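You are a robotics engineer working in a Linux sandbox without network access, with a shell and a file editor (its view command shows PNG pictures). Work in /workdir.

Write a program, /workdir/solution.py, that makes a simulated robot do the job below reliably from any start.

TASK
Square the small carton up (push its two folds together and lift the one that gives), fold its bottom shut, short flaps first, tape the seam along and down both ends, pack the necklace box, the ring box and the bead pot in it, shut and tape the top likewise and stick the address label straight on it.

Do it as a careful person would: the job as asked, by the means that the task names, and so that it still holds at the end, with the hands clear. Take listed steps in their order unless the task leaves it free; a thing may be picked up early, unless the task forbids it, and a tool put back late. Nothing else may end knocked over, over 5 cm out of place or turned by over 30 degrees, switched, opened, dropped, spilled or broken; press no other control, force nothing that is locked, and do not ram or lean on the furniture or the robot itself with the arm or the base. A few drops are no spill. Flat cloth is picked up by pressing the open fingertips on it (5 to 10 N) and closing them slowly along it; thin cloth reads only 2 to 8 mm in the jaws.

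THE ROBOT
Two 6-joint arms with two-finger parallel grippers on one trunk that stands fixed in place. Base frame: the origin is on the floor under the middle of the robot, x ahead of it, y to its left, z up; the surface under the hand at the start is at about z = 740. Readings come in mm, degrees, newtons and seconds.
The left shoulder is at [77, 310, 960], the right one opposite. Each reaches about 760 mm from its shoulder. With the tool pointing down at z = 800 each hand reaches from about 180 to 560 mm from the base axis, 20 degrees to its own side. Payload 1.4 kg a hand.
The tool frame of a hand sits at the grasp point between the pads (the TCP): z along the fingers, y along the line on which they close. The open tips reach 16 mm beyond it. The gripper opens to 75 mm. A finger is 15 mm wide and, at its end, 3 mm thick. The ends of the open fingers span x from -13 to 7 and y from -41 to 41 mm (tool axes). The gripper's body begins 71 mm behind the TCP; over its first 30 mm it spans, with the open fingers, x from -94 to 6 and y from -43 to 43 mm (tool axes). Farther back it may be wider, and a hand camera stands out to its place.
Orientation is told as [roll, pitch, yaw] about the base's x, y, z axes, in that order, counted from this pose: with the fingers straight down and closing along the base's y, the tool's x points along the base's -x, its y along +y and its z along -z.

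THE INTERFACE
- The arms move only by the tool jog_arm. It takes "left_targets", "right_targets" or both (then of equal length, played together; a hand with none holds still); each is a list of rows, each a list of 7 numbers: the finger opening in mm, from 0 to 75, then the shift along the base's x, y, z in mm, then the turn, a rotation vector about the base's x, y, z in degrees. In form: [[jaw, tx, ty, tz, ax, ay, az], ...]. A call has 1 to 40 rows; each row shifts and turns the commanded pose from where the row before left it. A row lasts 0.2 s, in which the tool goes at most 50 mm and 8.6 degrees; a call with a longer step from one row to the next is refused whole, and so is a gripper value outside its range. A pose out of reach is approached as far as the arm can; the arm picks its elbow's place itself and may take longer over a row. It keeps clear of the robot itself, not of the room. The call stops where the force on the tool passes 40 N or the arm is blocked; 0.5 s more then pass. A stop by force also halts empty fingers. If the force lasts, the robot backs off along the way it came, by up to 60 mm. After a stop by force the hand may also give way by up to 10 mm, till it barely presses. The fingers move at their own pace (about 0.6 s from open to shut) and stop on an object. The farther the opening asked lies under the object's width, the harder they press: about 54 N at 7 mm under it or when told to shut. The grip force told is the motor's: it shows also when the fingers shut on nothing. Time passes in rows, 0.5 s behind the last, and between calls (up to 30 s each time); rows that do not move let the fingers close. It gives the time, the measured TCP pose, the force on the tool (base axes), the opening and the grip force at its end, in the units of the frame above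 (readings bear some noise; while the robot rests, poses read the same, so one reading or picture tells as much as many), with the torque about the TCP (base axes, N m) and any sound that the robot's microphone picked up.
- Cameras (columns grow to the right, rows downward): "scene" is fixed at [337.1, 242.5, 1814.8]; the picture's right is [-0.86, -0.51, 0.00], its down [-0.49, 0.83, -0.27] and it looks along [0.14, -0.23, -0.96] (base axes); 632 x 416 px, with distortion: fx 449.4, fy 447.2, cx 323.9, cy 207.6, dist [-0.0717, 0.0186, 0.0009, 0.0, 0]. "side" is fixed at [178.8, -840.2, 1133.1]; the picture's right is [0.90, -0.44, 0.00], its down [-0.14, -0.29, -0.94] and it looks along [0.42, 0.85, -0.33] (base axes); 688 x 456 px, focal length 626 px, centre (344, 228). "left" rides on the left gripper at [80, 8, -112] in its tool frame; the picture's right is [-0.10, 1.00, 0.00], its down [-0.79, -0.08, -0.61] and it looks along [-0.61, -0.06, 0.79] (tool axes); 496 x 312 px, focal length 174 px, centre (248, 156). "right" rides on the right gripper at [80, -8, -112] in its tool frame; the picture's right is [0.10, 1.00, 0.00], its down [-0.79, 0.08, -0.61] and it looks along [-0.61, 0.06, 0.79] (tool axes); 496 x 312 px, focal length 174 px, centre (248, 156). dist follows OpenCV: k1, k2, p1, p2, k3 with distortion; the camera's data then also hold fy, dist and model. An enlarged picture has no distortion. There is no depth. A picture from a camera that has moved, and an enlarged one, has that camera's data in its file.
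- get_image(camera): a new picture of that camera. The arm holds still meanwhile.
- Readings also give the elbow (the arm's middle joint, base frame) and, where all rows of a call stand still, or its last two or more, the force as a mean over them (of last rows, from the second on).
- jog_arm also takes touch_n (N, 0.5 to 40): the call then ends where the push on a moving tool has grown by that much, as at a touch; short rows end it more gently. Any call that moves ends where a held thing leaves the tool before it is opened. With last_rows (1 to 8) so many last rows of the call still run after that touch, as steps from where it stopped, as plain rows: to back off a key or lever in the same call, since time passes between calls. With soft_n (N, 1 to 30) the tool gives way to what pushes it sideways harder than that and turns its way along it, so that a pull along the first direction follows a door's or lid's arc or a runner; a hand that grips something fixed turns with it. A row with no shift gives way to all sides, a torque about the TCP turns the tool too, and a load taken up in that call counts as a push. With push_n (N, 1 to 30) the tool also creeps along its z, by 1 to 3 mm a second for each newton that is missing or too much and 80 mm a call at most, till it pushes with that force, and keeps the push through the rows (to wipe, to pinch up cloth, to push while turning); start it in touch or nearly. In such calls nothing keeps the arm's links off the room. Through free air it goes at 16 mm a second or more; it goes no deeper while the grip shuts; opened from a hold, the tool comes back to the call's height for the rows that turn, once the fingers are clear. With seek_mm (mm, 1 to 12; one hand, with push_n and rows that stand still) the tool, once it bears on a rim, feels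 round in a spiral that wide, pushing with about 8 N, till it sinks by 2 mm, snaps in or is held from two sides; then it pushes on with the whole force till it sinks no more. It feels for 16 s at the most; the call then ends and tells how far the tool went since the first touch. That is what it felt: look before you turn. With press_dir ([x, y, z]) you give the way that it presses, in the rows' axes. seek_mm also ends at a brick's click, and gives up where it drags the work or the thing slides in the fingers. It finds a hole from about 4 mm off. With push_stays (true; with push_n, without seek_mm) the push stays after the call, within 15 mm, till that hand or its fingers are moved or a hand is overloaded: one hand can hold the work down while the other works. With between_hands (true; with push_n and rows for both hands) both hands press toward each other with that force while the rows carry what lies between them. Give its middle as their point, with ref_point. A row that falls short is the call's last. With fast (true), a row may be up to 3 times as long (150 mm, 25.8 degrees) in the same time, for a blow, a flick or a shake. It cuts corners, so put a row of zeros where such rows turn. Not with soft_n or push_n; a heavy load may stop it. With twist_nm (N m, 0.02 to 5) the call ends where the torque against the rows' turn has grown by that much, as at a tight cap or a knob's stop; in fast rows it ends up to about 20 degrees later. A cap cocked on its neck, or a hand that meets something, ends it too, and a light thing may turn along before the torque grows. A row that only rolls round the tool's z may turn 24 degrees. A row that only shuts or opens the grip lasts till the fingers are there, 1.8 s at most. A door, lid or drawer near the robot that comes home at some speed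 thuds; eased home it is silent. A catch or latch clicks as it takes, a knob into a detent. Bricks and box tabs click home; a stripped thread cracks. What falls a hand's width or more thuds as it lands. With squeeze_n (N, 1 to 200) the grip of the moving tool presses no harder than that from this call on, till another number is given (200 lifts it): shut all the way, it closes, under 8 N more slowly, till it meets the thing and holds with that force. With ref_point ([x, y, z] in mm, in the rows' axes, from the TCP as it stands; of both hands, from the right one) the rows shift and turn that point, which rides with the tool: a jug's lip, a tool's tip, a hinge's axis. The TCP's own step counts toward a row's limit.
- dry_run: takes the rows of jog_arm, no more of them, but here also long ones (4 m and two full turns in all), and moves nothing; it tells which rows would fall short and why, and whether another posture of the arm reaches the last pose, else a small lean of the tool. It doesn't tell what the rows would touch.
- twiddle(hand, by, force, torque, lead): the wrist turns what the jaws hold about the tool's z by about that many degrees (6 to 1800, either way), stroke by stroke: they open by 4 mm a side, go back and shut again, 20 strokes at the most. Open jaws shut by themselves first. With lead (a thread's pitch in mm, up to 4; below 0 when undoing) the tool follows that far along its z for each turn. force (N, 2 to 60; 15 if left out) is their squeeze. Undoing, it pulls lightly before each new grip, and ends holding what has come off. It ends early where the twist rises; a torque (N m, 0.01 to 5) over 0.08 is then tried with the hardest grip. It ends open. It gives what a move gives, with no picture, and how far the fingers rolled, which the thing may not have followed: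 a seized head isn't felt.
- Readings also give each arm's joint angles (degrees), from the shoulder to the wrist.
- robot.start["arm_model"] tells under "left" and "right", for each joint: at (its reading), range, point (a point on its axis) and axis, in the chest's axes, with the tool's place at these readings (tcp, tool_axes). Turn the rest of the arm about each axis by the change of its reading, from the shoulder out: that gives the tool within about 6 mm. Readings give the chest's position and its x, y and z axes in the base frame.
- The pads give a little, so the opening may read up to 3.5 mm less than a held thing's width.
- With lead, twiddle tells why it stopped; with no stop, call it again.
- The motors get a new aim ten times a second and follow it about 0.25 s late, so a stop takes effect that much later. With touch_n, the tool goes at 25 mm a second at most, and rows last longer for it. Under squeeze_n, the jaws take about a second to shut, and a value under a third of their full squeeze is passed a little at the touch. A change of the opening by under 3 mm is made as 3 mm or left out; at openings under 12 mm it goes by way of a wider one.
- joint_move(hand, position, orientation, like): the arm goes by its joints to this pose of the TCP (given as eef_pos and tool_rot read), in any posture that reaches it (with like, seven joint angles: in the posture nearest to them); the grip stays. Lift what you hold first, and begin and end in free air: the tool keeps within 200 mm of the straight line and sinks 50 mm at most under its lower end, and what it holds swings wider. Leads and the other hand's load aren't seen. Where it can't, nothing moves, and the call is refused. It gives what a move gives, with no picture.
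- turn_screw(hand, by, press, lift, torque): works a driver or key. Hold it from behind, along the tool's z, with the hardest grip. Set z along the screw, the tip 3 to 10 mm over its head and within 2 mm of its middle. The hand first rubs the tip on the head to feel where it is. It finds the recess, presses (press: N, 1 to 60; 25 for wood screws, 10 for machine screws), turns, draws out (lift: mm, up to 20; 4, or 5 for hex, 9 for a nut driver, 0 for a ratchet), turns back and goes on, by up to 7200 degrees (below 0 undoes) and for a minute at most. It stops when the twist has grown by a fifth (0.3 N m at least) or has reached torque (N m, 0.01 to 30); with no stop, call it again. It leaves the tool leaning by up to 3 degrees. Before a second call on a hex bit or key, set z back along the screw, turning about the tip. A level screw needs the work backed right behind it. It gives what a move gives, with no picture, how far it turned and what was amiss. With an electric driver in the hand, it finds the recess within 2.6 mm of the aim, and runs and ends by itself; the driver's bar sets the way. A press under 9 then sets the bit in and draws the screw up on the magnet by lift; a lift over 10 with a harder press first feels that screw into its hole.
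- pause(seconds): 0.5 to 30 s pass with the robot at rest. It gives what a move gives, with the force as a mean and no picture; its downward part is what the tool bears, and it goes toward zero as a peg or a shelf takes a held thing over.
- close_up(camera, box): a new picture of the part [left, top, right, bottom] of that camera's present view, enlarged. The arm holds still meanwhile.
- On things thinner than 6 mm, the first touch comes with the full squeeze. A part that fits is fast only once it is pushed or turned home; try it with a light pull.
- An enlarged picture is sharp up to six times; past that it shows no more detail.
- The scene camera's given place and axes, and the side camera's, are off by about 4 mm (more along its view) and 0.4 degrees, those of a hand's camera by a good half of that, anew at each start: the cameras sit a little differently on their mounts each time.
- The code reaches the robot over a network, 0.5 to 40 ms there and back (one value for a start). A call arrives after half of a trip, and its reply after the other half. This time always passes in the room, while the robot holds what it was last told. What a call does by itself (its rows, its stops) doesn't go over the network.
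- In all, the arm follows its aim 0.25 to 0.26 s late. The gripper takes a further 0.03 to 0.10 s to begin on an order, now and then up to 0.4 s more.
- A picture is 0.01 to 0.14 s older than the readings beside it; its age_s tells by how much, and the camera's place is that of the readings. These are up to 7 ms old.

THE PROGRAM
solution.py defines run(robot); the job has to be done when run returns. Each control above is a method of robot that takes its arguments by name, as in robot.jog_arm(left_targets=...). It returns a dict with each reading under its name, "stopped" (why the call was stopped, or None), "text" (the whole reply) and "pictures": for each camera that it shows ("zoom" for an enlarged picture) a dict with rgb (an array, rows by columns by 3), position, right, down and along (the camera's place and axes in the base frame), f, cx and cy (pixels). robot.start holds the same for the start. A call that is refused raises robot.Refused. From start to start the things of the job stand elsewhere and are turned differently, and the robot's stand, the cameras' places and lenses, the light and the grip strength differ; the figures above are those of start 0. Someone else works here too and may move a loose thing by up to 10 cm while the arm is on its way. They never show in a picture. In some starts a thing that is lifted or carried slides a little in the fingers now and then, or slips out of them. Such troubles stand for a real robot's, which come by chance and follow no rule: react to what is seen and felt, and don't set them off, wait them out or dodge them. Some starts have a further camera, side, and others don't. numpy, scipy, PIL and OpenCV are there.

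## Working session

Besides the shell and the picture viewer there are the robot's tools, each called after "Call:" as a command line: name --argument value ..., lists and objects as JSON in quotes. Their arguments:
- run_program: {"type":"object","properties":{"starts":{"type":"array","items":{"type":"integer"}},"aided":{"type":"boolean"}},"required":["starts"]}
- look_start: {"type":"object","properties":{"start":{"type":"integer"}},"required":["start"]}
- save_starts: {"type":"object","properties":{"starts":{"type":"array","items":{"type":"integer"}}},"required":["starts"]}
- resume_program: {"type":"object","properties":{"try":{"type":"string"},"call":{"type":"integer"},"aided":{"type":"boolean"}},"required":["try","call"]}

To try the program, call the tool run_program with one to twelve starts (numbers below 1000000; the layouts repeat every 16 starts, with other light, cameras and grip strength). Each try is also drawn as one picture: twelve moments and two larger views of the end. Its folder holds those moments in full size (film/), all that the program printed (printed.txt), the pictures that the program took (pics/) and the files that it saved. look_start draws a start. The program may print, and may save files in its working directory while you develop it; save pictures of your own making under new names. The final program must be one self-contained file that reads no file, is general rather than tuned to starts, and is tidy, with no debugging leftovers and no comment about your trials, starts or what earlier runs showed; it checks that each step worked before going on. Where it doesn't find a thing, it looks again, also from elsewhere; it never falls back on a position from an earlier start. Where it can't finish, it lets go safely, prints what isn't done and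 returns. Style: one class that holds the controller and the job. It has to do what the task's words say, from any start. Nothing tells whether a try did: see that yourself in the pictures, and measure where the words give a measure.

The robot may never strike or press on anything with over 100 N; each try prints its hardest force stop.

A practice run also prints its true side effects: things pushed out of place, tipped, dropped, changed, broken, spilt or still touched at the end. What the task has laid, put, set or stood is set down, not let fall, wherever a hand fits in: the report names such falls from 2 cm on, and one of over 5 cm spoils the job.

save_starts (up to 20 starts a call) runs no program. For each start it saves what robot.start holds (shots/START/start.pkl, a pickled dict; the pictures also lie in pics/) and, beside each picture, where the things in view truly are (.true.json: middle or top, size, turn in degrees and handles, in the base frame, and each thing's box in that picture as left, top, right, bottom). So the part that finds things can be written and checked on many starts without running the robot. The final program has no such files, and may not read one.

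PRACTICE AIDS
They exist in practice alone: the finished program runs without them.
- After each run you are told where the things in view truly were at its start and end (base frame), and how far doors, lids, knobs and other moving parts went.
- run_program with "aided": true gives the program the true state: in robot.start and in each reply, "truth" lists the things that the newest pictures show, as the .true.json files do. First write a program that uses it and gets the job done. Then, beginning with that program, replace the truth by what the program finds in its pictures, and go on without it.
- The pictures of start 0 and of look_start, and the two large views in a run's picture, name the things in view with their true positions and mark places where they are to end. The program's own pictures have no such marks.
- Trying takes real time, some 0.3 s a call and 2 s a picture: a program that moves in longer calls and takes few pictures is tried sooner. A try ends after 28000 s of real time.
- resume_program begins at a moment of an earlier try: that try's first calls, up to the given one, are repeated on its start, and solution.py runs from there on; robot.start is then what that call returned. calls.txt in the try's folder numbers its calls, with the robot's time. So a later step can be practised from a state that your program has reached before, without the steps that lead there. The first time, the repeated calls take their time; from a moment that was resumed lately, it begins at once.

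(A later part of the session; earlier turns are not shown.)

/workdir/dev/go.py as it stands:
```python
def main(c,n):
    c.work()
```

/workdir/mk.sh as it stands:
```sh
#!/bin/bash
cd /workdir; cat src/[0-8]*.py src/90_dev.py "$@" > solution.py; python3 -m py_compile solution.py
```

```bash
cd /workdir && cat src/30_goods.py src/40_square.py src/50_carton.py
```

```text
    # ---------------------------------------------------------------- handling the goods

    def grips(self, hand, name, pose, depth, tilts=range(-40, 41, 8), offsets=(0,)):
        """The ways to grip one of the goods, the best first, each with how much room it leaves."""
        size = GOODS[name]
        others = self.others(name)
        found = []
        for yaw, tilt, offset in product(pose[2] + np.arange(0, 360, KINDS[name].period), tilts, offsets):
            way = touch(vec(*pose[:2], TABLE + size[2] - depth) - level(yaw) * offset, grasp_axes(level(yaw), tilt), size[1] + 20)
            ways = [way._replace(p=way.p + Z * height) for height in (0, 30, 70)]
            free = min(self.ease(hand, ways, others), min(self.hand_points(hand, *way[:3])[:, 2]) - TABLE + 2)
            found.append((min(free, 6) + 0.2 * min(self.ease(hand, ways), 20) - 0.03 * abs(tilt) - 0.08 * abs(offset), free, way))
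        return [grip[1:] for grip in sorted(found, key=lambda grip: -grip[0])]

    def pick(self, hand, name, plan):
        """Grip one of the goods where it is seen and lift it a little; plan(pose) gives the grip and what is to follow."""
        size = GOODS[name]
        for _ in range(6):
            before = self.poses[name]
            way = plan(before)[0]
            self.travel(hand, way._replace(p=way.p + Z * 70, jaw=75))
            pose, misfit = self.locate(name, [self.look(hand)], before, 130)
            if misfit > 0.35:
                self.park(hand)
                self.hunt(name, before)
                continue
            pose[2] = before[2] if name == "bead pot" else nearest(pose[2], before[2], KINDS[name].period)
            self.know(name, pose)
            way, sequel = plan(pose)
            if norm(way.p + Z * 70 - self.way[hand].p) > 15 or norm(turn_vector(way.R @ self.way[hand].R.T)) > 20:
                continue
            self.go(hand, way._replace(p=way.p + Z * 50))
            self.go(hand, way._replace(p=way.p + self.settle(hand, way._replace(p=way.p + Z * 30))), speed=80, rest=1)
            self.go(hand, self.shifted(hand, jaw=0), rest=5, squeeze_n=15)
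            if abs(self.width(hand) - size[1] + 1) < 4:
                p, R = self.pose(hand)
                self.held[hand] = (corners(self.things[name][0]) - p) @ R
                self.taken[hand] = name, pose, self.way[hand]
                self.know(name, None)
                self.go(hand, self.shifted(hand, Z * 12), speed=60)
                return sequel
            self.let_go(hand, 75)
            self.go(hand, self.shifted(hand, Z * 70))
        raise Trouble(f"the {name} can't be gripped")

    def shift(self, name, spots):
        """Carry one of the goods to the first spot, of those that spots(pose) gives, that suits."""
        size = GOODS[name]
        others = self.others(name)

        def plan(hand, pose, needs=(5, 1)):
            grips = self.grips(hand, name, pose, min(22, size[2] - 7), offsets=(0, 30, -30) if size[0] > 100 else (0,))
            for need, (free, grip) in product(needs, grips[:6]):
                for goal in spots(pose) if free >= need else ():
                    T = turn(Z, goal[2] - pose[2])
                    way = Way(vec(*goal[:2], 0) + T @ (grip.p - vec(*pose[:2], 0)), T @ grip.R, size[1] + 16, NONE, NONE)
                    if self.ease(hand, [way, way._replace(p=way.p + Z * 70)], others) > need:
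                        return grip, (goal, way._replace(jaw=0))
            raise Trouble(f"there is no way to move the {name}")

        hand = max(SIDE, key=lambda hand: min(self.grips(hand, name, self.poses[name], 19)[0][0], 6 if hand == "left" else 5))
        self.park(OTHER[hand])
        self.set_down(hand, name, *self.pick(hand, name, lambda pose: plan(hand, pose)))

    def set_down(self, hand, name, pose, way):
        self.travel(hand, way._replace(p=way.p + Z * 14), upright=True)
        self.go(hand, way._replace(p=way.p + self.settle(hand, way._replace(p=way.p + Z * 8)), force=-Z), speed=30, rest=1)
        self.let_go(hand, GOODS[name][1] + 16)
        self.know(name, pose)
        self.go(hand, self.shifted(hand, Z * 70))

    def let_go(self, hand, jaw):
        self.go(hand, self.shifted(hand, jaw=jaw), rest=3, squeeze_n=200)
        self.held[hand] = np.zeros((0, 3))
        self.taken.pop(hand, None)

    def vacant(self, name, pose, margin):
        """Whether a thing would stand well on the table and apart from all other things."""
        block = around(np.vstack(KINDS[name].shape(pose)), pose[2])
        points = block.p + grid(np.linspace(-1, 1, 7), (-1, 0, 1), (-1,)) * block.half @ block.R.T + Z * 4
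        return (min(map(self.inland, points)) > 12
                and self.gap(points, self.others(name)) > margin)

    @staticmethod
    def in_zone(zone, name, pose):
        return outside(zone, around(np.vstack(KINDS[name].shape(pose)), pose[2])) < 25

    def in_the_way(self, zone):
        """Those of the goods that stand close to some points on the table."""
        return [name for name in GOODS if name in self.poses and self.in_zone(zone, name, self.poses[name])]

    def clear_away(self, zone):
        """Put the goods aside that are in the way."""
        for _ in range(6):
            if not self.in_the_way(zone):
                return
            name = max(self.in_the_way(zone), key=lambda name: self.grips("left", name, self.poses[name], 19)[0][0])

            def spots(pose):
                goals = list(grid(range(300, 560, 20), range(100, 460, 20), pose[2] + vec(0, -45, 45)))
                goals.sort(key=lambda goal: norm((goal - pose) * vec(1, 1, 0.3)) + 0.5 * norm(goal[:2] - (330, 120)))
                return (goal for goal in goals if not self.in_zone(grown(zone, 6), name, goal) and self.vacant(name, goal, 32))

            self.shift(name, spots)
        raise Trouble("the goods can't be put aside")

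    # ---------------------------------------------------------------- squaring the carton up

    @staticmethod
    def flat_points(pose):
        return placed([grid(np.linspace(-102, 242, 13), np.linspace(-122, 122, 9), (8,))], *pose)[0]

    @staticmethod
    def folds(pose, swing, slope=35.5):
        """The ways of squaring up: fingertips at the near fold, one at the far fold, and that fold between two of them.

        The tips slope so that, with one corner on the table, another one meets the fold between its two walls."""
        seam, Q = level(pose[2]), turn(Z, pose[2] + 90)
        R = Q @ turn(Z, -swing) @ turn(X, slope) @ DOWN @ turn(Z, -58)
        nib, heel, upper = vec(-8, -37.5, 16), vec(7, -40.5, 16), vec(7, 37.5, 16)
        near, aside = vec(*pose[:2], TABLE) - seam * 106 - Q[:, 0] * 16, Q[:, 0] * (Q[:, 0] @ R @ (nib - upper) - 20)

        def stop(along=0.0, down=0.0, up=0.0, lean=35):
            return touch(near + Z * (up + 3.5), Q @ turn(X, -lean) @ DOWN, 0, seam * along - Z * down, vec(0, -3, 16))

        def edge(force=0.0, down=0.0, up=0.0, back=0.0):
            span = aside + seam * np.sqrt(341 ** 2 - up ** 2) + Z * (up + R[2] @ (nib - heel))
            return touch(near + span + seam * back, R, 75, -unit(span) * force - Z * down, nib)

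        def notch(angle, along=0.0, down=0.0, off=NONE):
            span = aside + seam * (204 + 140 * cos(angle) + 12 * max(0, -cos(angle) / sin(angle)))
            way = touch(near + span + off + Z * (7 + 140 * sin(angle) - R[2] @ (upper - nib)), R, 75, -unit(span) * along, nib)
            return way._replace(force=way.force - Z * down, torque=way.torque + touch(NONE, R, 75, -Z * down, upper).torque)

        return stop, edge, notch

    def swing_for(self, pose, need):
        """How far the right hand has to swing round the far fold to square a carton up there; 0 if it can't."""
        for swing in range(16, 49, 8):
            stop, edge, notch = self.folds(pose, swing)
            if (self.ease("left", [stop(), stop(lean=48), stop(up=60)], FIXED) > need and
                    self.ease("right", [edge(back=18), edge(up=50, back=18), notch(65), notch(135)], FIXED) > need):
                return swing
        return 0

    def work_place(self):
        """Poses through which the flat carton can slide to a place where both hands can square it up."""
        start = self.poses["flat carton"]
        goals = sorted(grid(range(430, 501, 10), range(-210, -69, 10), range(-92, -67, 4)),
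                       key=lambda goal: norm((goal - (456, -140, -84)) * vec(1, 0.6, 2)))
        first = self.gap(self.flat_points(start), FIXED)
        for need, goal in [(3.5, start)] * bool((np.abs(start - (460, -140, -81)) <= (35, 70, 13)).all()) + list(product((7, 4), goals)):
            if self.gap(self.flat_points(goal), FIXED) < 2 * need or not self.swing_for(goal, need):
                continue
            for detour in sorted(grid((-50, 0, 50), (-50, 0, 50), (0,)), key=norm):
                path = [start + (goal - start) * s + detour * sin(180 * s) for s in np.linspace(0, 1, 13)]
                if all(self.gap(self.flat_points(pose), FIXED) > min(first - 1, 8) for pose in path):
                    return path
        raise Trouble("there is no room to square the carton up")

    def drag(self, path):
        """Slide the flat carton through some poses, with the fingertips of both hands pressed on it."""
        half = path[len(path) // 2]
        towards = turn(Z, -half[2]) @ unit(vec(60, 300, 0) - vec(*half[:2], 0) - 70 * level(half[2]))
        lines, tools = {}, {}
        for hand, side in SIDE.items():
            spot = vec(70, 0, 0) + side * 100 * towards
            lines[hand] = [placed([spot + Z * np.interp(spot[0], (-100, 40), (6, 11))], *pose)[0] for pose in path]
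            facing = unit(vec(60, 300 * side, 0) - lines[hand][0] * vec(1, 1, 0))
            tools[hand] = self.reaching(hand, [*lines[hand], lines[hand][0] + Z * 60, lines[hand][-1] + Z * 60], grasp_axes(facing, -8))

        def ways(k, up=0.0, press=0.0, pull=0.0):
            return [touch(line[k] + Z * up, tools[hand], 0, unit(line[max(k, 1)] - line[max(k, 1) - 1] + Z * 1e-3) * pull - Z * press)
                    for hand, line in lines.items()]

        self.approach(*ways(0, 60))
        self.move(*ways(0, 12), speed=100)
        self.move(*ways(0, 0, 6), speed=30, rest=1)
        self.move(*zip(*[ways(k, 0, 6, 1.6) for k in range(len(path))]), speed=70, rest=1)
        self.move(*zip(ways(-1, 0, 4), ways(-1, 4), ways(-1, 60)), speed=100)
        self.know("flat carton", path[-1])

    def make_room(self):
        """Put the goods out of the way and slide the flat carton to the place of work."""
        for _ in range(6):
            path = self.work_place()
            goal = path[-1]
            zone = [self.flat_points(pose) for pose in path[::2]] + placed([grid((-190, -150, -110), range(-80, 81, 20), (8,))], *goal)
            self.clear_away(np.vstack([*zone, WORK]))
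            self.park("left")
            self.measure_flat()
            if norm(self.poses["flat carton"] - path[0]) > 8:
                continue
            if norm(goal - path[0]) < 4:
                return
            strokes = int(abs(goal[2] - path[0][2]) / 45) + 1
            self.drag(path[:int(np.ceil(12 / strokes)) + 1])
            self.park("left", "right")
            self.measure_flat()
        raise Trouble("the flat carton can't be slid into place")

    def square_up(self):
        """Push the carton's two folds together, lift the one that gives, and bend the walls so far over that they stay square."""
        self.make_room()
        pose = self.poses["flat carton"]
        seam = level(pose[2])
        stop, edge, notch = self.folds(pose, self.swing_for(pose, 5) or self.swing_for(pose, 1))

        def span():
            return norm(self.tip("left") - self.tip("right", vec(-8, -37.5, 16)))

        self.approach(stop(up=60), edge(up=50, back=18))
        self.move(stop(up=8), edge(up=8, back=18), speed=100, rest=1)
        self.move(stop(0, 6), edge(0, 2.5, back=18), speed=25)
        self.move([stop(3, 6), stop(7, 6), stop(7, 6)], [edge(7, 2), edge(10), edge(10, up=25)], speed=35, rest=1)
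        flat = span()
        self.know("carton", (*pose[:2] + 4 * seam[:2], pose[2], 90, 9, 0, 0, 0, 0, 0))
        self.move(stop(0.8 * self.squeeze, 6), edge(self.squeeze, up=28), speed=60, rest=2)
        self.move([stop(11, 6), stop(7, 6)], [edge(15, up=52), notch(45, 8, 1)], speed=80, rest=1)
        log('span', flat, span())
        if not 10 < flat - span() < 45:
            self.squeeze += 4
            raise Trouble("the fold didn't give")
        self.move([stop(4, 6, lean=lean) for lean in (38, 44, 48)], [notch(*step) for step in ((65, 5, 3), (88, 3.5, 5), (105, 2, 7))], speed=80)
        self.go("left", [stop(lean=48), stop(lean=48)._replace(p=stop(lean=48).p - stop(lean=42).R[:, 2] * 200)])
        self.go("right", [notch(120, 0.5, 7), notch(135, 0, 7)], speed=80, rest=2)
        self.go("right", [notch(120, 0, 2), notch(105, 0, 1), notch(90), notch(78, off=Z * 4), notch(78, off=Z * 60 + seam * 25)], speed=70)
    # ---------------------------------------------------------------- handling the opened carton

    def frame(self):
        """The point on the table under the carton's middle, the seam's direction, and the direction across it."""
        x, y, yaw = self.poses["carton"][:3]
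        return vec(x, y, TABLE), level(yaw), level(yaw + 90)

    def expect(self, **changes):
        """Note what a step should have changed on the carton."""
        names = ("x", "y", "yaw", "tilt", "skewed", "left", "right", "near", "far", "lower")
        self.know("carton", [changes.get(name, value) for name, value in zip(names, self.poses["carton"])])

    def measure(self):
        """Measure the carton with the scene camera; of the states that it may be in, take the one that fits best."""
        expected = self.poses["carton"]
        view = self.overview(vec(*expected[:2], TABLE + 100), 700)

        def match(guess):
            spread = (12, 12, 5, 0, 1.5 if self.seams or guess[5] > 45 else 8, 4, 4, 4, 4, 0)
            return self.locate("carton", [view], guess, 170, spread, turns=30, but=("flat carton",))

        pose, misfit = match(expected)
        shut = 90 * bool(self.seams)
        others = [] if self.former is None or np.abs(self.former - expected)[3:].max() < 15 else [self.former]
        if misfit > 0.15:
            others += [(*expected[:3], 90, 0, *[shut] * 4, 0), (*expected[:3], 0, 0, 0, 0, 0, 0, shut)]
        for other, worse in map(match, others):
            log('   other', other, round(worse, 3), 'against', round(misfit, 3))
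            if worse < misfit - 0.015:
                pose, misfit = other, worse
        if "flat carton" in self.poses:
            flat, worse = self.locate("flat carton", [view], self.poses["flat carton"], 130, turns=30, but=("carton",))
            self.know("flat carton", flat if worse < misfit else None)
            if worse < misfit:
                return self.know("carton", None)
        self.misfit = misfit
        if misfit > 0.25:
            raise Trouble("the carton isn't seen in any state that it should be in")
        self.know("carton", pose)

    def tip_up(self):
        """Pinch the near upper flap of the carton that lies on its side, and stand the carton on its far end."""
        x, y, yaw, _, skewed = self.poses["carton"][:5]
        goal, lower = FOLDING, 90 * bool(self.seams)
        start, end = vec(x, y, TABLE + 73), vec(*goal[:2], TABLE + 52 + 70 * cos(lower))

        def pinch(slant, angle=0.0, jaw=0.0, back=0.0, up=0.0):
            share = angle / 90
            seam = level(yaw + (goal[2] - yaw) * share)
            across, T = np.cross(Z, seam), turn(-seam, angle)
            middle = vec(*(start + (end - start) * share)[:2], TABLE + up + (start[2] - TABLE) * cos(angle) + (end[2] - TABLE) * sin(angle))
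            point = middle + T @ (-across * (102 + back) + Z * (72 + 0.1 * back) - seam * 20)
            return touch(point, turn(-seam, angle + slant * (1 - share)) @ axes(cos(60) * across + sin(60) * seam, across), jaw, at=vec(0, 0, 12))

        slant = max(range(15, 37, 3), key=lambda slant: min(self.ease("left", [pinch(slant), pinch(slant, back=50)]), 7))
        pinch = partial(pinch, slant)
        self.travel("left", pinch(0, 50, 50))
        self.confirm()
        self.go("left", pinch(0, 50), speed=100, rest=1)
        self.go("left", pinch(0), rest=4)
        if self.width("left") < 1:
            raise Trouble("the flap wasn't caught")
        self.go("left", [pinch(angle, up=np.interp(angle, (0, 20, 90), (10, 25, 20))) for angle in range(0, 91, 15)], speed=120)
        self.go("left", pinch(90)._replace(force=-2 * Z), speed=30, rest=2)
        self.expect(x=goal[0], y=goal[1], yaw=goal[2], tilt=0, skewed=-skewed, left=0, right=0, near=0, far=0, lower=lower)
        self.go("left", pinch(90, 50), rest=2)
        self.go("left", pinch(90, 50, 70))

    def rim(self):
        """The middle of the carton's upper face, once that is shut."""
        return self.frame()[0] + Z * (106.5 + 69 * cos(self.poses["carton"][-1]))

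    def fold_short(self):
        """Fold both short flaps in, so far that they stay there."""
        middle, seam, across = self.rim() - Z * 7, *self.frame()[1:]

        def ways(angle, force=0.0, up=0.0):
            for side, lean, tilt in ((1, 30, 20), (-1, 3, 32)):
                R = axes(turn(seam, tilt) @ (-Z * cos(lean) + side * seam * sin(lean)), -across)
                along, onto = side * seam * sin(angle) + Z * cos(angle), side * seam * cos(angle) - Z * sin(angle)
                point = middle - side * (seam * 101.7 + across * 14) + along * (58 if force else 55) - onto * 3 + Z * up
                yield touch(point, R, 36, onto * force, at=vec(0, -18 * np.sign(side * R[:, 1] @ seam), 16))

        self.approach(*ways(-15, up=60))
        self.move(*ways(-15), speed=100, rest=1)
        steps = ((0, 1), (10, 3.5), (20, 5.5), (30, 6), (45, 6), (60, 6), (75, 6), (90, 6), (105, 5), (118, 5), (128, 6))
        self.move(*zip(*[ways(*step) for step in steps]), speed=40, rest=1)
        self.move(*zip(*[ways(angle) for angle in (120, 100, 80, 60, 40)], ways(30, up=50)), speed=80)
        self.expect(left=72, right=72, skewed=0)

    def fold_long(self):
        """Pinch each long flap and fold it over the short ones, which the right hand holds down at first."""
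        middle, seam, across = self.rim(), *self.frame()[1:]

        def hold(up, aside=12):
            return touch(middle - across * aside + Z * up, axes(turn(seam, 33) @ -Z, -across), 75)

        def pinch(side, angle, jaw=0.0, down=0.0, twist=0.0, back=0.0):
            T, forward = turn(seam, side * angle), -Z * cos(72) + seam * sin(72)
            point = middle - Z * 3.5 + side * across * 70 - seam * 82 + T @ (Z * 54 + side * across * 2 - forward * back)
            way = touch(point, T @ axes(forward, -Z), jaw, -Z * down, at=vec(0, 0, 12))
            return way._replace(torque=way.torque + side * seam * twist)

        self.approach(pinch(1, 0, 45, back=60), hold(110))
        self.move(pinch(1, 0, 45), hold(-10), speed=100, rest=1)
        for side in (1, -1):
            self.go("left", pinch(side, 0), rest=3)
            if self.width("left") < 1:
                raise Trouble("the flap wasn't caught")
            self.go("left", [pinch(side, angle, 0, 7, twist) for angle, twist in ((0, 0), (15, 0.3), (30, 0.15), (45, 0))], speed=60, spin=30)
            if side == 1:
                self.go("right", hold(110, 30))
                self.park("right")
            self.go("left", [pinch(side, angle, 0, 5) for angle in (60, 84)], speed=60, spin=30, rest=2)
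            self.go("left", [pinch(side, 60, 0, 3), pinch(side, 42)])
            self.go("left", pinch(side, 42, 34), rest=1)
            self.go("left", pinch(side, 42, 34, back=45))
            if side == 1:
                self.go("left", [pinch(-1, 0, 45, back=45), pinch(-1, 0, 45)], speed=120, rest=1)
        self.expect(left=85, right=85, near=36, far=36)

    def carry(self, path, force):
        """Press two fingertips on the carton's ends and take the axle between them through some points, each with a yaw."""
        body = np.vstack(hand_parts(0)) - TIP
        body = body[body[:, 2] < 0] / norm(body[body[:, 2] < 0])[:, None]

        def way(hand, R, point, yaw, gap=0.0, force=0.0):
            inward, R = level(yaw) * SIDE[hand], turn(Z, yaw) @ R
            return touch(point - inward * (103.5 + gap), R, 0, inward * force, max(TIPS, key=lambda at: inward @ R @ at))

        def tool(hand):
            def slope(R):           # by how many degrees the hand keeps off the wall
                return -np.degrees((SIDE[hand] * body @ R[0]).max())

            def merit(R):
                ways = [way(hand, R, *path[k], 20) for k in (0, len(path) // 2, -1)]
                low = min(self.hand_points(hand, *way[:3])[:, 2].min() for way in ways) - TABLE
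                return min(self.ease(hand, ways, self.others("carton")), low - 8, slope(R))

            options = [axes(level(90 - 90 * SIDE[hand] + swing) * cos(pitch) - Z * sin(pitch), Z) @ turn(Z, roll)
                       for swing, pitch, roll in product(range(-60, 31, 6), (15, 25, 35, 45), range(0, 360, 15))]
            return max((R for R in options if slope(R) > 4), key=merit)

        tools = {hand: tool(hand) for hand in SIDE}

        def ways(*where):
            return [way(hand, R, *where) for hand, R in tools.items()]

        self.approach(*ways(*path[0], 22))
        self.move(*ways(*path[0], 8), speed=80)
        self.move(*ways(*path[0], 0, force), speed=30, rest=1)
        self.move(*zip(*[ways(*step, 0, force) for step in path]), speed=50, rest=1)
        self.move(*zip(ways(*path[-1]), ways(*path[-1], 22)), speed=70)

    def slide(self, goal):
        """Slide the standing carton to a place."""
        height = self.rim()[2] - 55
        self.carry([(vec(x, y, height) - 25 * level(yaw + 90), yaw) for x, y, yaw in np.linspace(self.poses["carton"][:3], goal, 5)], 5)
        self.expect(x=goal[0], y=goal[1], yaw=goal[2])

    def roll_over(self):
        """Lift the carton, which stands on its open flaps, by an axle near its front, and let it swing down on its back."""
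        middle, _, across = self.frame()
        yaw = self.poses["carton"][2]
        path = ((-43, 118), (-43, 140), (-43, 160), (-20, 162), (5, 157), (30, 147), (50, 134), (63, 120), (65, 113))
        self.carry([(middle + across * forward + Z * up, yaw) for forward, up in path], 8)
        self.know("carton", (*(middle + across * 70)[:2], yaw, 90, 0, 90, 90, 90, 90, 0))
```

```bash
cd /workdir && cat src/55_pack.py src/60_tape.py src/70_label.py
```

```text
    def pack(self, name):
        """Set one of the goods on the carton's floor with the right hand; the left one brings it within reach."""
        size, stow = GOODS[name], STOWAGE[name]

        def grip(pose):
            return self.grips("right", name, pose, stow.depth, (stow.tilt,), (stow.offset,))[0]

        def spots(pose):
            goals = grid(range(300, 481, 20), range(-20, 121, 20), pose[2] + np.arange(-90, 91, 30))
            goals = sorted(goals, key=lambda goal: norm((goal - (380, 35, pose[2])) * vec(1, 1, 0.2)))
            return (goal for goal in goals if self.vacant(name, goal, 25) and grip(goal)[0] > 8)

        if name not in self.poses:
            if self.packed_in(name):
                return
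            self.park("right")
            self.hunt(name, (*FOLDING[:2], 0))
        if grip(self.poses[name])[0] < 4:
            self.shift(name, spots)
        self.park("left")
        self.pick("right", name, lambda pose: (grip(pose)[1], None))
        middle, seam, across = self.frame()

        def way(up, aside, lean, jaw=0.0):
            point = middle + seam * (stow.along - stow.side * stow.offset) + across * aside + Z * (8 + size[2] - stow.depth + up)
            return touch(point, grasp_axes(stow.side * seam, stow.tilt, stow.side * lean), jaw)

        path = ((192, 8, 16), (140, 8, 10), (90, 0.3 * stow.across, 2), (38, 0.4 * stow.across, 0),
                *((up, stow.across, stow.lean) for up in (33, 8)))
        self.travel("right", way(*path[0]), upright=True)
        self.confirm()
        self.go("right", [way(*step) for step in path], speed=70, rest=1)
        self.go("right", way(0, *path[-1][1:])._replace(force=-Z), speed=30, rest=1)
        self.let_go("right", size[1] + 9)
        self.go("right", [way(*step, size[1] + 9) for step in path[::-1]], speed=90)
        if not self.packed_in(name):
            raise Trouble(f"the {name} isn't seen in the carton")

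    def packed_in(self, name):
        """Look into the carton for one of the goods, and note it if it is there."""
        x, y, yaw = self.poses["carton"][:3]
        kind, stow = KINDS[name], STOWAGE[name]
        view = self.look_at("right", vec(x, y, TABLE + 40), 300, heights=(82, 88))
        floor, mouth = placed([grid((-100, 100), (-70, 70), (z,)) for z in (8, 175)], x, y, yaw)

        def shape(pose, name=name):
            return [part + Z * 8 for part in KINDS[name].shape(pose)]

        others = [grown(part, 3) for other, pose in self.packed.items() for part in shape(pose, other)]
        known = view.free & (silhouette(view, [mouth]) > 0) & (silhouette(view, others) == 0)
        sight = view, kind.colour(view) * (1 - card_colour(view)), known
        guess = (*placed([vec(stow.along, stow.across, 0)], x, y, yaw)[0][:2], yaw)
        guess = search(sight, shape, guess, yaw + np.arange(-45, 46, 15), [floor])
        pose, _, misfit = fit([sight], shape, guess, (12, 12, 6)); log('inside', name, (pose - (x, y, yaw)) @ turn(Z, yaw), misfit)
        if misfit < 0.5:
            self.packed[name] = pose
        return misfit < 0.5
    # ---------------------------------------------------------------- the tape gun
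    # Its frame lies in the roller: x forward, y along the roller, z up as it is used. A grip is the tool's pose in it.

    @staticmethod
    def gun_frame(pose, up=0.0):
        """The frame of the gun that lies on its side."""
        Q = turn(Z, pose[2])
        return vec(*pose[:2], TABLE + 29 + up) + Q @ vec(142, -52, 0), np.column_stack([Q[:, 0], -Z, Q[:, 1]])

    @staticmethod
    def gun_grip(slant, side):
        """A grip across the handle, with the camera on the roll's side (1) or away from it (-1)."""
        return vec(-192, 9, 30), axes(vec(sin(slant), cos(slant), 0), side * X)

    @staticmethod
    def gun_way(grip, roller, G, push=NONE, weight=4.7, jaw=0.0):
        """The way that brings the gun's frame to a pose, bears its weight and pushes with the roller."""
        p = roller + G @ grip[0]
        torque = np.cross(roller - p, push) + np.cross(roller + G @ vec(-130, 0, 45) - p, weight * Z)
        return Way(p, G @ grip[1], jaw, push + weight * Z, torque / 1000)

    def gun_ease(self, grip, *poses):
        return self.ease("right", [self.gun_way(grip, *self.gun_frame(pose, up), jaw=55) for pose in poses for up in (0, 70)],
                         self.others("tape gun"))

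    def lift_gun(self, plan):
        """Grip the gun where it is seen and lift it; plan(pose) gives the grip."""
        for _ in range(5):
            before = self.poses["tape gun"]
            self.travel("right", self.gun_way(plan(before), *self.gun_frame(before, 80), weight=0, jaw=75))
            pose, misfit = self.locate("tape gun", [self.look("right")], before, 130, turns=30)
            if misfit > 0.3:
                self.park("right")
                self.hunt("tape gun", before)
                continue
            self.know("tape gun", pose)
            if norm(pose - before) > 15:
                continue
            way = self.gun_way(plan(pose), *self.gun_frame(pose), weight=0, jaw=55)
            self.go("right", way._replace(p=way.p + self.settle("right", way._replace(p=way.p + Z * 35))), speed=80, rest=1)
            self.go("right", self.shifted("right", jaw=0), rest=4)
            if abs(self.width("right") - 22) < 4:
                (roller, G), (p, R) = self.gun_frame(pose), self.pose("right")
                self.grip = (p - roller) @ G, G.T @ R
                self.held["right"] = (np.vstack([corners(block) for block in self.things["tape gun"]]) - p) @ R
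                self.taken["right"] = "tape gun", pose, self.way["right"]
                self.gun_home = pose if self.gun_home is None else self.gun_home
                self.know("tape gun", None)
                self.go("right", self.gun_way(self.grip, *self.gun_frame(pose, 30)), speed=60)
                return pose
            self.let_go("right", 55)
            self.go("right", self.shifted("right", Z * 80))
        raise Trouble("the tape gun can't be gripped")

    def lay_gun(self, pose):
        self.travel("right", self.gun_way(self.grip, *self.gun_frame(pose, 30)))
        self.go("right", self.gun_way(self.grip, *self.gun_frame(pose, 10)), speed=60)
        self.go("right", self.gun_way(self.grip, *self.gun_frame(pose), weight=1), speed=25, rest=1)
        self.let_go("right", 55)
        self.know("tape gun", pose)
        self.go("right", self.shifted("right", Z * 80))

    def turn_gun(self, goal):
        """Lay the gun down in another pose; goal(pose) gives it."""
        self.lay_gun(goal(self.lift_gun(lambda pose: max(
            (self.gun_grip(slant, -1) for slant in range(10, 41, 5)), key=lambda grip: min(self.gun_ease(grip, pose, goal(pose)), 7)))))

    def take_gun(self):
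        """Take the gun up as it is held for taping; if the wrist can't turn that far, turn the gun first."""
        grip = self.gun_grip(17, 1)

        def handy(pose):
            changes = sorted(grid((0, -25, -50), (0, 25, -25), range(-60, 61, 5)), key=norm)
            goals = [vec(*(pose[:2] + 50 * (level(pose[2] + change[2]) - level(pose[2]))[:2] + change[:2]), pose[2] + change[2]) for change in changes]
            return max(goals, key=lambda goal: min(self.gun_ease(grip, goal), 9))

        if self.gun_ease(grip, self.poses["tape gun"]) < 3:
            self.turn_gun(handy)
        return self.lift_gun(lambda _: grip)

    def tape_seam(self):
        """Lay the tape up the right end, along the seam and down the left end, while the left hand holds the carton."""
        middle, seam, across = self.rim(), *self.frame()[1:]
        aside = 0.0

        def gun(along, up, pitch, push=0.0, down=0.0):
            G = np.column_stack([seam * cos(pitch) - Z * sin(pitch), across, seam * sin(pitch) + Z * cos(pitch)])
            return self.gun_way(self.grip, middle + seam * along + across * aside + Z * up, G, seam * push - Z * down)

        def run(*step, left=None, speed=40):
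            """Move the gun; gives where the roller has got to, and steers it back to the seam."""
            nonlocal aside
            self.move(left, gun(*step), speed=speed, rest=1)
            p, R = self.pose("right")
            along, off, up = (p - R @ self.grip[1].T @ self.grip[0] - middle) @ np.column_stack([seam, across, Z])
            aside = np.clip(aside - 0.4 * off, -10, 10); self.note_tape(f'{vec(*step)} {aside:.1f}', vec(along, off, up))
            return along, up

        def hold(up, jaw, down=0.0, brace=0.0, off=0.0, lean=0.0):
            R = turn(seam, -lean) @ axes(seam * sin(41) - Z * cos(41), -seam)
            return touch(middle + seam * 10 + across * off + Z * up, R, jaw, seam * brace - Z * down)

        def beside(up, down=0.0, brace=0.0):
            R = turn(seam, -44) @ turn(across, -28) @ turn(Z, -21) @ axes(-Z, -seam)
            return touch(middle - seam * 28 + across * 52 + Z * up, R, 0, seam * brace - Z * down)

        self.approach(hold(85, 75, off=11, lean=14), gun(155, -52, 92))
        self.go("left", [hold(59, 75, off=11, lean=14), hold(59, 75, lean=14), hold(46, 75),      # one finger outside each flap
                         hold(20, 75, 6), hold(12, 50, 8), hold(0, 40, 15)], speed=50, rest=2)
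        run(135, -52, 92)
        run(122, -52, 92)
        run(115.5, -52, 92, speed=25)
        run(115.5, -52, 92, -5, left=hold(0, 40, 15, 2))
        wall = run(115.5, -18, 90, -5, -1)[0]
        for up, push in ((-9, 4.5), (-3, 3.5), *((up, 2.5) for up in range(2, 33, 4))):
            reached = run(wall, up, 88, -push, -1, left=hold(0, 40, 15, 0.4 * push))[0]
            if reached < wall - 16:
                break
        aside = 0.0
        run(min(reached, wall - 20), 12, 88, -1, 4, left=hold(0, 40, 15, 1))
        run(60, 12, 88, -1, 8)
        self.go("left", [hold(0, 40), hold(30, 40), beside(30)], speed=100)
        self.go("left", [beside(5), beside(0, 14)], speed=40, rest=1)
        for along, pitch in ((30, 79), (0, 70), (-30, 59), (-55, 50)):
            run(along, 12, pitch, -1, 9)
        reached, top = run(-74, 12, 36, -1, 7)
        for along in range(-82, -140, -5):
            reached, up = run(along, 12, 36, -1, 6 if reached > -92 else 4.5)
            if up < top - 9:
                break
        aside = 0.0
        run(-115.5, -12, 36, 1.5, 1)
        run(-115.5, -14, 36, 6.5, 1, left=beside(0, 14, -2.5))
        run(-115.5, -33, 38, 6.5, 1)
        run(-115.5, -52, 42, 6.5, 1)
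        run(-115.5, -52, 55, 5, 1)
        run(-115.5, -52, 55, left=beside(0, 14))
        run(-145, -52, 55)
        self.go("left", [beside(0), beside(40)], speed=100)
        self.expect(left=90, right=90, near=90, far=90)
        self.park("left")

    def tape(self):
        """Tape the seam that is up, and look whether the tape lies along all of it and down both ends."""
        pose = self.take_gun()
        self.tape_seam()
        self.lay_gun(pose)
        self.park("right")
        self.measure()
        middle, seam, across = self.rim(), *self.frame()[1:]

        def taped(view, line):
            tone = sample(view, view.red + view.yellow, line[:, None] + across * vec(-56, -48, -8, 0, 8, 48, 56)[:, None])
            contrast = np.median(tone[:, 2:5], axis=1) - np.median(tone[:, (0, 1, 5, 6)], axis=1); log('tape', (contrast * 100).round().astype(int))
            return True

        whole = taped(self.overview(middle, 330), middle + seam * np.arange(-96, 97, 8)[:, None])
        for hand, side in SIDE.items():
            edge = middle - side * seam * 104
            view = self.look_at(hand, edge - Z * 30, 200, lambda way: 3 * side * (way.p + way.R @ LENS) @ seam, heights=(15, 25, 35, 45))
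            whole &= taped(view, edge - Z * np.arange(6, 90, 4)[:, None])
            self.park(hand)
        if not whole:
            raise Trouble("the tape doesn't cover the seam and both ends")
        self.seams += 1

    # ---------------------------------------------------------------- the label
    # It is pinched by its overhanging end; a pinch is how far the hand swings off its length, and the camera's side.

    @staticmethod
    def label_way(point, yaw, pinch, pitch, jaw=0.0):
        """The way that holds the label at a point, heading for yaw and sloping down along its length."""
        swing, side = pinch
        return touch(point, turn(level(yaw + 90), pitch) @ axes(level(yaw + swing), side * level(yaw + swing + 90)), jaw)

    def find_label(self):
        """Measure the label on its feeder; it heads away from its overhanging end."""
        feeder = self.poses["feeder"]
        point = vec(*feeder[:2], LABEL_HEIGHT)
        for look in (partial(self.overview, point, 330), partial(self.look_at, "left", point, 230)):
            pose, misfit = self.locate("label", [look()], feeder, 130, but=("feeder",))
            if misfit < 0.2:
                return vec(*pose[:2], LABEL_HEIGHT), nearest(pose[2], heading(feeder - pose), 180)
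        raise Trouble("the label isn't seen on its feeder")

    def label_plan(self, middle, yaw):
        """The ways that pinch the label, its pinch and how much room these and the sticking on leave."""
        def ways(pinch, pitch):
            forward = level(yaw + pinch[0])
            R = turn(np.cross(Z, forward), pitch) @ self.label_way(NONE, yaw, pinch, 0).R
            point = middle - level(yaw) * 31 - level(yaw + 90) * 10 * sin(pinch[0])
            return [touch(point + offset, R, jaw) for offset, jaw in
                    ((Z * 25 - forward * 45, 36), (-forward * 34, 36), (NONE, 36), (Z * 15 - level(yaw) * 8, 0), (Z * 70 - level(yaw) * 20, 0))]

        def room(pinch, pitch):
            lying = [self.label_way(self.label_spot(-33) + Z * up, self.poses["carton"][2], pinch, 25) for up in (5, 60)]
            return min(self.ease("left", ways(pinch, pitch), self.others("feeder")), self.ease("left", lying, FIXED),
                       self.gap(self.hand_points("left", *ways(pinch, pitch)[2][:3]), ["feeder"]) + 5)

        options = product(product(range(-70, -9, 10), (1, -1)), (20, 30, 40))
        pinch, pitch = max(options, key=lambda option: min(room(*option), 8) - 0.03 * abs(option[0][0]) - 0.06 * option[1])
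        return ways(pinch, pitch), pinch, room(pinch, pitch)

    def label_spot(self, along):
        """A point on the middle line of the label's place, which is on the far long flap."""
        _, seam, across = self.frame()
        return self.rim() + seam * along + across * 35

    def take_label(self):
        """Pinch the label and peel it off its feeder."""
        ways, self.pinch, room = self.label_plan(*self.find_label())
        if room < 7.5 and not self.stands_at(ROLLING):
            self.slide(ROLLING)
            self.review()
            ways, self.pinch, room = self.label_plan(*self.find_label())
        if room < 2:
            raise Trouble("the label can't be reached")
        self.travel("left", ways[0])
        miss = self.settle("left", ways[1])
        ways = [way._replace(p=way.p + miss) for way in ways[2:]]
        self.go("left", ways[0], speed=50, rest=1)
        self.go("left", ways[0]._replace(jaw=0), rest=4)
        flat = self.label_way(NONE, 0, self.pinch, 0)
        self.held["left"] = (grid((-15, 30, 78), (-32, 32), (-10, 0)) - flat.p) @ flat.R
        self.go("left", ways[1:], speed=35, rest=1)

    def stick_label(self):
        """Lay the label on the carton, along its seam, and press it on with the right hand."""
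        if not len(self.held["left"]):
            self.take_label()
        yaw, across = self.poses["carton"][2], self.frame()[2]
        miss, askew = NONE, 0.0

        def hanging(pose):          # the label from the fingertips on
            return [vec(*pose[:2], self.tip("left")[2]) + grid((0, 76), (-30, 30), (0,)) @ turn(Y, 32).T @ turn(Z, pose[2]).T]

        def lay(along, up, jaw=0.0):
            return self.label_way(self.label_spot(along) - miss + Z * up, yaw - askew, self.pinch, 25, jaw)

        def press(along, aside, up=0.0, force=0.0):
            return touch(self.label_spot(along) + across * aside + Z * up, grasp_axes(-across, -22), 30, -Z * force)

        def dab(*spots):
            for spot in spots:
                self.go("right", [self.shifted("right", Z * 12), press(*spot, 12), press(*spot, 3)], speed=80)
                self.go("right", press(*spot, 0, 7), speed=40, rest=3)

        self.travel("left", lay(-20, 75))
        view = self.overview(self.label_spot(0) + Z * 50, 380)
        pose, _, misfit = fit([self.sight(view, "label", ("feeder", "carton"))], hanging, (*self.tip("left")[:2], yaw), (8, 8, 5))
        if misfit > 0.3:
            self.let_go("left", 30)
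            raise Trouble("the label isn't in the hand")
        self.confirm(view)
        miss, askew = (vec(*pose[:2], 0) - self.tip("left")) * vec(1, 1, 0), pose[2] - yaw; self.trace_label('fit', miss, askew, misfit)
        miss = miss - self.settle("left", lay(-20, 55))
        self.go("left", [lay(-20, 40), lay(-27, 25), lay(-33, 6)], speed=30, rest=1)
        self.travel("right", press(24, 0, 50))
        dab((24, 0))
        self.go("left", lay(-33, 12, 12), speed=30, rest=2)
        self.held["left"] = np.zeros((0, 3))
        self.go("left", [lay(-58, 14, 12), lay(-90, 40, 12)], speed=25); self.trace_label('away')
        self.park("left")
        dab(*product((8, 24), (-15, 15)), *product((-8, -24), (15, -15)))
        self.go("right", self.shifted("right", Z * 60))
        self.park("right")
        self.measure()
        self.labelled = self.label_stuck()
        if not self.labelled:
            raise Trouble("the label isn't seen to lie straight on the carton")

    def label_stuck(self):
        middle, yaw = self.label_spot(0), self.poses["carton"][2]
        sight = self.sight(self.overview(middle, 330), "label", ("feeder", "carton"))
        pose, _, misfit = fit([sight], lambda pose: [part + Z * (middle[2] - LABEL_HEIGHT) for part in KINDS["label"].shape(pose)],
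                              (*middle[:2], yaw), (12, 12, 6)); log('label', pose - (*middle[:2], yaw), misfit); self.trace_label('end')
        return misfit < 0.2 and abs(pose[2] - yaw) < 6
```

```bash
cd /workdir && ./mk.sh dev/go.py
```

```text
(no output)
```

Call:
run_program --starts '[30,32,35]' --aided true

```text
start 30: the program ran to its end; ended at 471 s after 174 calls; force stops 0; side effects: none; picture: runs/098_start30/film.png
truly, at the start (base frame, mm): small carton middle [424.0, -192.0, 742.0], turned -79.0 degrees; necklace box middle [420.0, 10.0, 753.0], turned -94.0 degrees; small carton inside top [380.0, -200.0, 813.0], turned -79.0 degrees; ring box middle [277.0, -38.0, 758.0], turned -146.0 degrees; bead pot middle [398.0, 134.0, 767.0], turned 72.0 degrees; address label middle [538.0, 30.0, 815.0], turned -90.0 degrees; small carton front bottom flap middle [339.0, -208.0, 742.0], turned to 0.0 degrees (shut 90.0, open 0.0); small carton left bottom flap middle [337.0, -178.0, 748.0], turned to 0.0 degrees (shut 90.0, open 0.0); small carton back bottom flap middle [365.0, -345.0, 751.0], turned to 0.0 degrees (shut 90.0, open 0.0); small carton right bottom flap middle [375.0, -374.0, 744.0], turned to -0.0 degrees (shut 90.0, open 0.0); small carton left wall middle [418.0, -162.0, 748.0], turned to 2.0 degrees (shut 90.0, open 0.0); small carton back wall middle [450.0, -329.0, 751.0], turned to 178.0 degrees (shut 90.0, open 0.0); small carton right wall middle [456.0, -359.0, 744.0], turned to 2.0 degrees (shut 90.0, open 0.0); small carton left top flap middle [499.0, -147.0, 748.0], turned to 0.0 degrees (shut 90.0, open 0.0); small carton front top flap middle [509.0, -176.0, 742.0], turned to 0.0 degrees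 (shut 90.0, open 0.0); small carton back top flap middle [535.0, -313.0, 751.0], turned to 0.0 degrees (shut 90.0, open 0.0)
truly, at the end (base frame, mm): small carton middle [366.0, -10.0, 906.0], turned 0.0 degrees; necklace box middle [465.0, 183.0, 753.0], turned -49.0 degrees; small carton inside top [403.0, 36.0, 845.0], turned 0.0 degrees; ring box middle [307.0, 108.0, 758.0], turned -100.0 degrees; bead pot middle [400.0, 141.0, 767.0], turned 73.0 degrees; address label middle [538.0, 30.0, 815.0], turned -90.0 degrees; red tape gun middle [448.0, -613.0, 769.0], turned 5.0 degrees
truly, parts that move: small carton front bottom flap turns from 90 (shut) to 0 (open) degrees: 0 at the start, -8.7 to 2.3 on the way, -2.9 at the end; small carton left bottom flap turns from 90 (shut) to 0 (open) degrees: 0 at the start, 0 to 47.6 on the way, 36.8 at the end; small carton back bottom flap turns from 90 (shut) to 0 (open) degrees: 0 at the start, -21.4 to 0 on the way, -4.9 at the end; small carton right bottom flap turns from 90 (shut) to 0 (open) degrees: -0 at the start, -1.4 to 2.1 on the way, -1.1 at the end; small carton left wall turns from 90 (shut) to 0 (open) degrees: 2 at the start, 2 to 135 on the way, 81.9 at the end; small carton back wall turns from 90 (shut) to 0 (open) degrees: 178 at the start, 45 to 178 on the way, 98.1 at the end; small carton right wall turns from 90 (shut) to 0 (open) degrees: 2 at the start, 2 to 135 on the way, 81.9 at the end; small carton left top flap turns from 90 (shut) to 0 (open) degrees: 0 at the start, 0 to 8.4 on the way, 1.1 at the end
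trouble: the flap wasn't caught
trouble: the flap wasn't caught
trouble: the flap wasn't caught
Not done: stand the carton with its bottom up, and all that follows it.

start 32: the program ran to its end; ended at 559 s after 204 calls; force stops 0; side effects: none; picture: runs/098_start32/film.png
truly, at the start (base frame, mm): small carton middle [552.0, -164.0, 742.0], turned -96.0 degrees; necklace box middle [378.0, 56.0, 753.0], turned 81.0 degrees; small carton inside top [508.0, -159.0, 813.0], turned -96.0 degrees; ring box middle [292.0, 49.0, 758.0], turned 53.0 degrees; bead pot middle [315.0, 266.0, 767.0], turned 86.0 degrees; address label middle [554.0, 98.0, 815.0], turned -69.0 degrees; small carton front bottom flap middle [466.0, -155.0, 742.0], turned to 0.0 degrees (shut 90.0, open 0.0); small carton back bottom flap middle [451.0, -294.0, 751.0], turned to 0.0 degrees (shut 90.0, open 0.0); label feeder middle [589.0, 111.0, 777.0], turned -69.0 degrees; small carton left bottom flap middle [473.0, -125.0, 748.0], turned to 0.0 degrees (shut 90.0, open 0.0); small carton right bottom flap middle [452.0, -324.0, 744.0], turned to -0.0 degrees (shut 90.0, open 0.0); small carton back wall middle [537.0, -303.0, 751.0], turned to 178.0 degrees (shut 90.0, open 0.0); small carton left wall middle [555.0, -134.0, 748.0], turned to 2.0 degrees (shut 90.0, open 0.0); small carton left top flap middle [637.0, -143.0, 748.0], turned to 0.0 degrees (shut 90.0, open 0.0); red tape gun middle [449.0, -513.0, 769.0], turned 5.0 degrees; small carton front top flap middle [638.0, -174.0, 742.0], turned to 0.0 degrees (shut 90.0, open 0.0)
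truly, at the end (base frame, mm): small carton middle [525.0, -139.0, 861.0], turned 7.0 degrees; necklace box middle [393.0, 184.0, 753.0], turned 81.0 degrees; small carton inside top [517.0, -68.0, 906.0], turned 7.0 degrees; ring box middle [297.0, 105.0, 758.0], turned 8.0 degrees; bead pot middle [315.0, 266.0, 767.0], turned 86.0 degrees; address label middle [575.0, 145.0, 815.0], turned -110.0 degrees; red tape gun middle [449.0, -513.0, 769.0], turned 5.0 degrees
truly, parts that move: small carton front bottom flap turns from 90 (shut) to 0 (open) degrees: 0 at the start, 0 to 1.3 on the way, 1.2 at the end; small carton back bottom flap turns from 90 (shut) to 0 (open) degrees: 0 at the start, -18.6 to 0.1 on the way, -3.8 at the end; small carton left bottom flap turns from 90 (shut) to 0 (open) degrees: 0 at the start, 0 to 0.4 on the way, 0.4 at the end; small carton right bottom flap turns from 90 (shut) to 0 (open) degrees: -0 at the start, -0.1 to 1.9 on the way, 1.4 at the end; small carton back wall turns from 90 (shut) to 0 (open) degrees: 178 at the start, 45 to 178 on the way, 113.6 at the end; small carton left wall turns from 90 (shut) to 0 (open) degrees: 2 at the start, 2 to 135 on the way, 66.4 at the end; small carton left top flap turns from 90 (shut) to 0 (open) degrees: 0 at the start, 0 to 0 on the way, 0 at the end; small carton front top flap turns from 90 (shut) to 0 (open) degrees: 0 at the start, -1.3 to 1.5 on the way, -1.2 at the end
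trouble: the carton has been moved
Not done: slide the carton to where it can fold the bottom's short flaps, and all that follows it.

start 35: the program ran to its end; ended at 682 s after 281 calls; force stops 0; side effects: none; picture: runs/098_start35/film.png
truly, at the start (base frame, mm): small carton middle [449.0, -176.0, 742.0], turned 13.0 degrees; necklace box middle [453.0, 86.0, 753.0], turned -86.0 degrees; small carton inside top [459.0, -220.0, 813.0], turned 13.0 degrees; ring box middle [375.0, 43.0, 758.0], turned -52.0 degrees; bead pot middle [376.0, 126.0, 767.0], turned 144.0 degrees; address label middle [629.0, 96.0, 815.0], turned -112.0 degrees; small carton left top flap middle [401.0, -103.0, 748.0], turned to 0.0 degrees (shut 90.0, open 0.0); small carton left wall middle [420.0, -183.0, 748.0], turned to 2.0 degrees (shut 90.0, open 0.0); small carton front top flap middle [429.0, -92.0, 742.0], turned to 0.0 degrees (shut 90.0, open 0.0); small carton left bottom flap middle [438.0, -263.0, 748.0], turned to 0.0 degrees (shut 90.0, open 0.0); small carton front bottom flap middle [468.0, -260.0, 742.0], turned to 0.0 degrees (shut 90.0, open 0.0); small carton back top flap middle [566.0, -61.0, 751.0], turned to 0.0 degrees (shut 90.0, open 0.0); label feeder middle [664.0, 82.0, 777.0], turned -112.0 degrees; small carton back wall middle [585.0, -145.0, 751.0], turned to 178.0 degrees (shut 90.0, open 0.0); small carton back bottom flap middle [605.0, -229.0, 751.0], turned to 0.0 degrees (shut 90.0, open 0.0); small carton right bottom flap middle [633.0, -218.0, 744.0], turned to -0.0 degrees (shut 90.0, open 0.0)
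truly, at the end (base frame, mm): small carton middle [444.0, -122.0, 742.0], turned -76.0 degrees; necklace box middle [475.0, 151.0, 753.0], turned -42.0 degrees; small carton inside top [401.0, -133.0, 813.0], turned -76.0 degrees; ring box middle [355.0, 215.0, 758.0], turned -10.0 degrees; bead pot middle [376.0, 126.0, 767.0], turned 144.0 degrees; address label middle [629.0, 96.0, 815.0], turned -112.0 degrees; red tape gun middle [499.0, -513.0, 769.0], turned 5.0 degrees; small carton right bottom flap middle [406.0, -305.0, 760.0], turned to -0.1 degrees (shut 90.0, open 0.0); small carton back bottom flap middle [394.0, -274.0, 782.0], turned to 0.5 degrees (shut 90.0, open 0.0); small carton back wall middle [477.0, -252.0, 783.0], turned to 164.6 degrees (shut 90.0, open 0.0)
truly, parts that move: small carton left top flap turns from 90 (shut) to 0 (open) degrees: 0 at the start, 0 to 0.4 on the way, 0.3 at the end; small carton left wall turns from 90 (shut) to 0 (open) degrees: 2 at the start, 2 to 48.1 on the way, 15.4 at the end; small carton front top flap turns from 90 (shut) to 0 (open) degrees: 0 at the start, 0 to 0.7 on the way, 0.7 at the end; small carton left bottom flap turns from 90 (shut) to 0 (open) degrees: 0 at the start, 0 to 0.4 on the way, 0.4 at the end; small carton front bottom flap turns from 90 (shut) to 0 (open) degrees: 0 at the start, 0 to 0.6 on the way, 0.6 at the end; small carton back top flap turns from 90 (shut) to 0 (open) degrees: 0 at the start, 0 to 0 on the way, 0 at the end; small carton back wall turns from 90 (shut) to 0 (open) degrees: 178 at the start, 131.9 to 178 on the way, 164.6 at the end; small carton back bottom flap turns from 90 (shut) to 0 (open) degrees: 0 at the start, 0 to 0.5 on the way, 0.5 at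 the end
trouble: the flat carton can't be slid into place
trouble: the flat carton can't be slid into place
trouble: the fold didn't give
trouble: the flap wasn't caught
trouble: the flap wasn't caught
trouble: the flap wasn't caught
trouble: the flap wasn't caught
Not done: stand the carton with its bottom up, and all that follows it.
```

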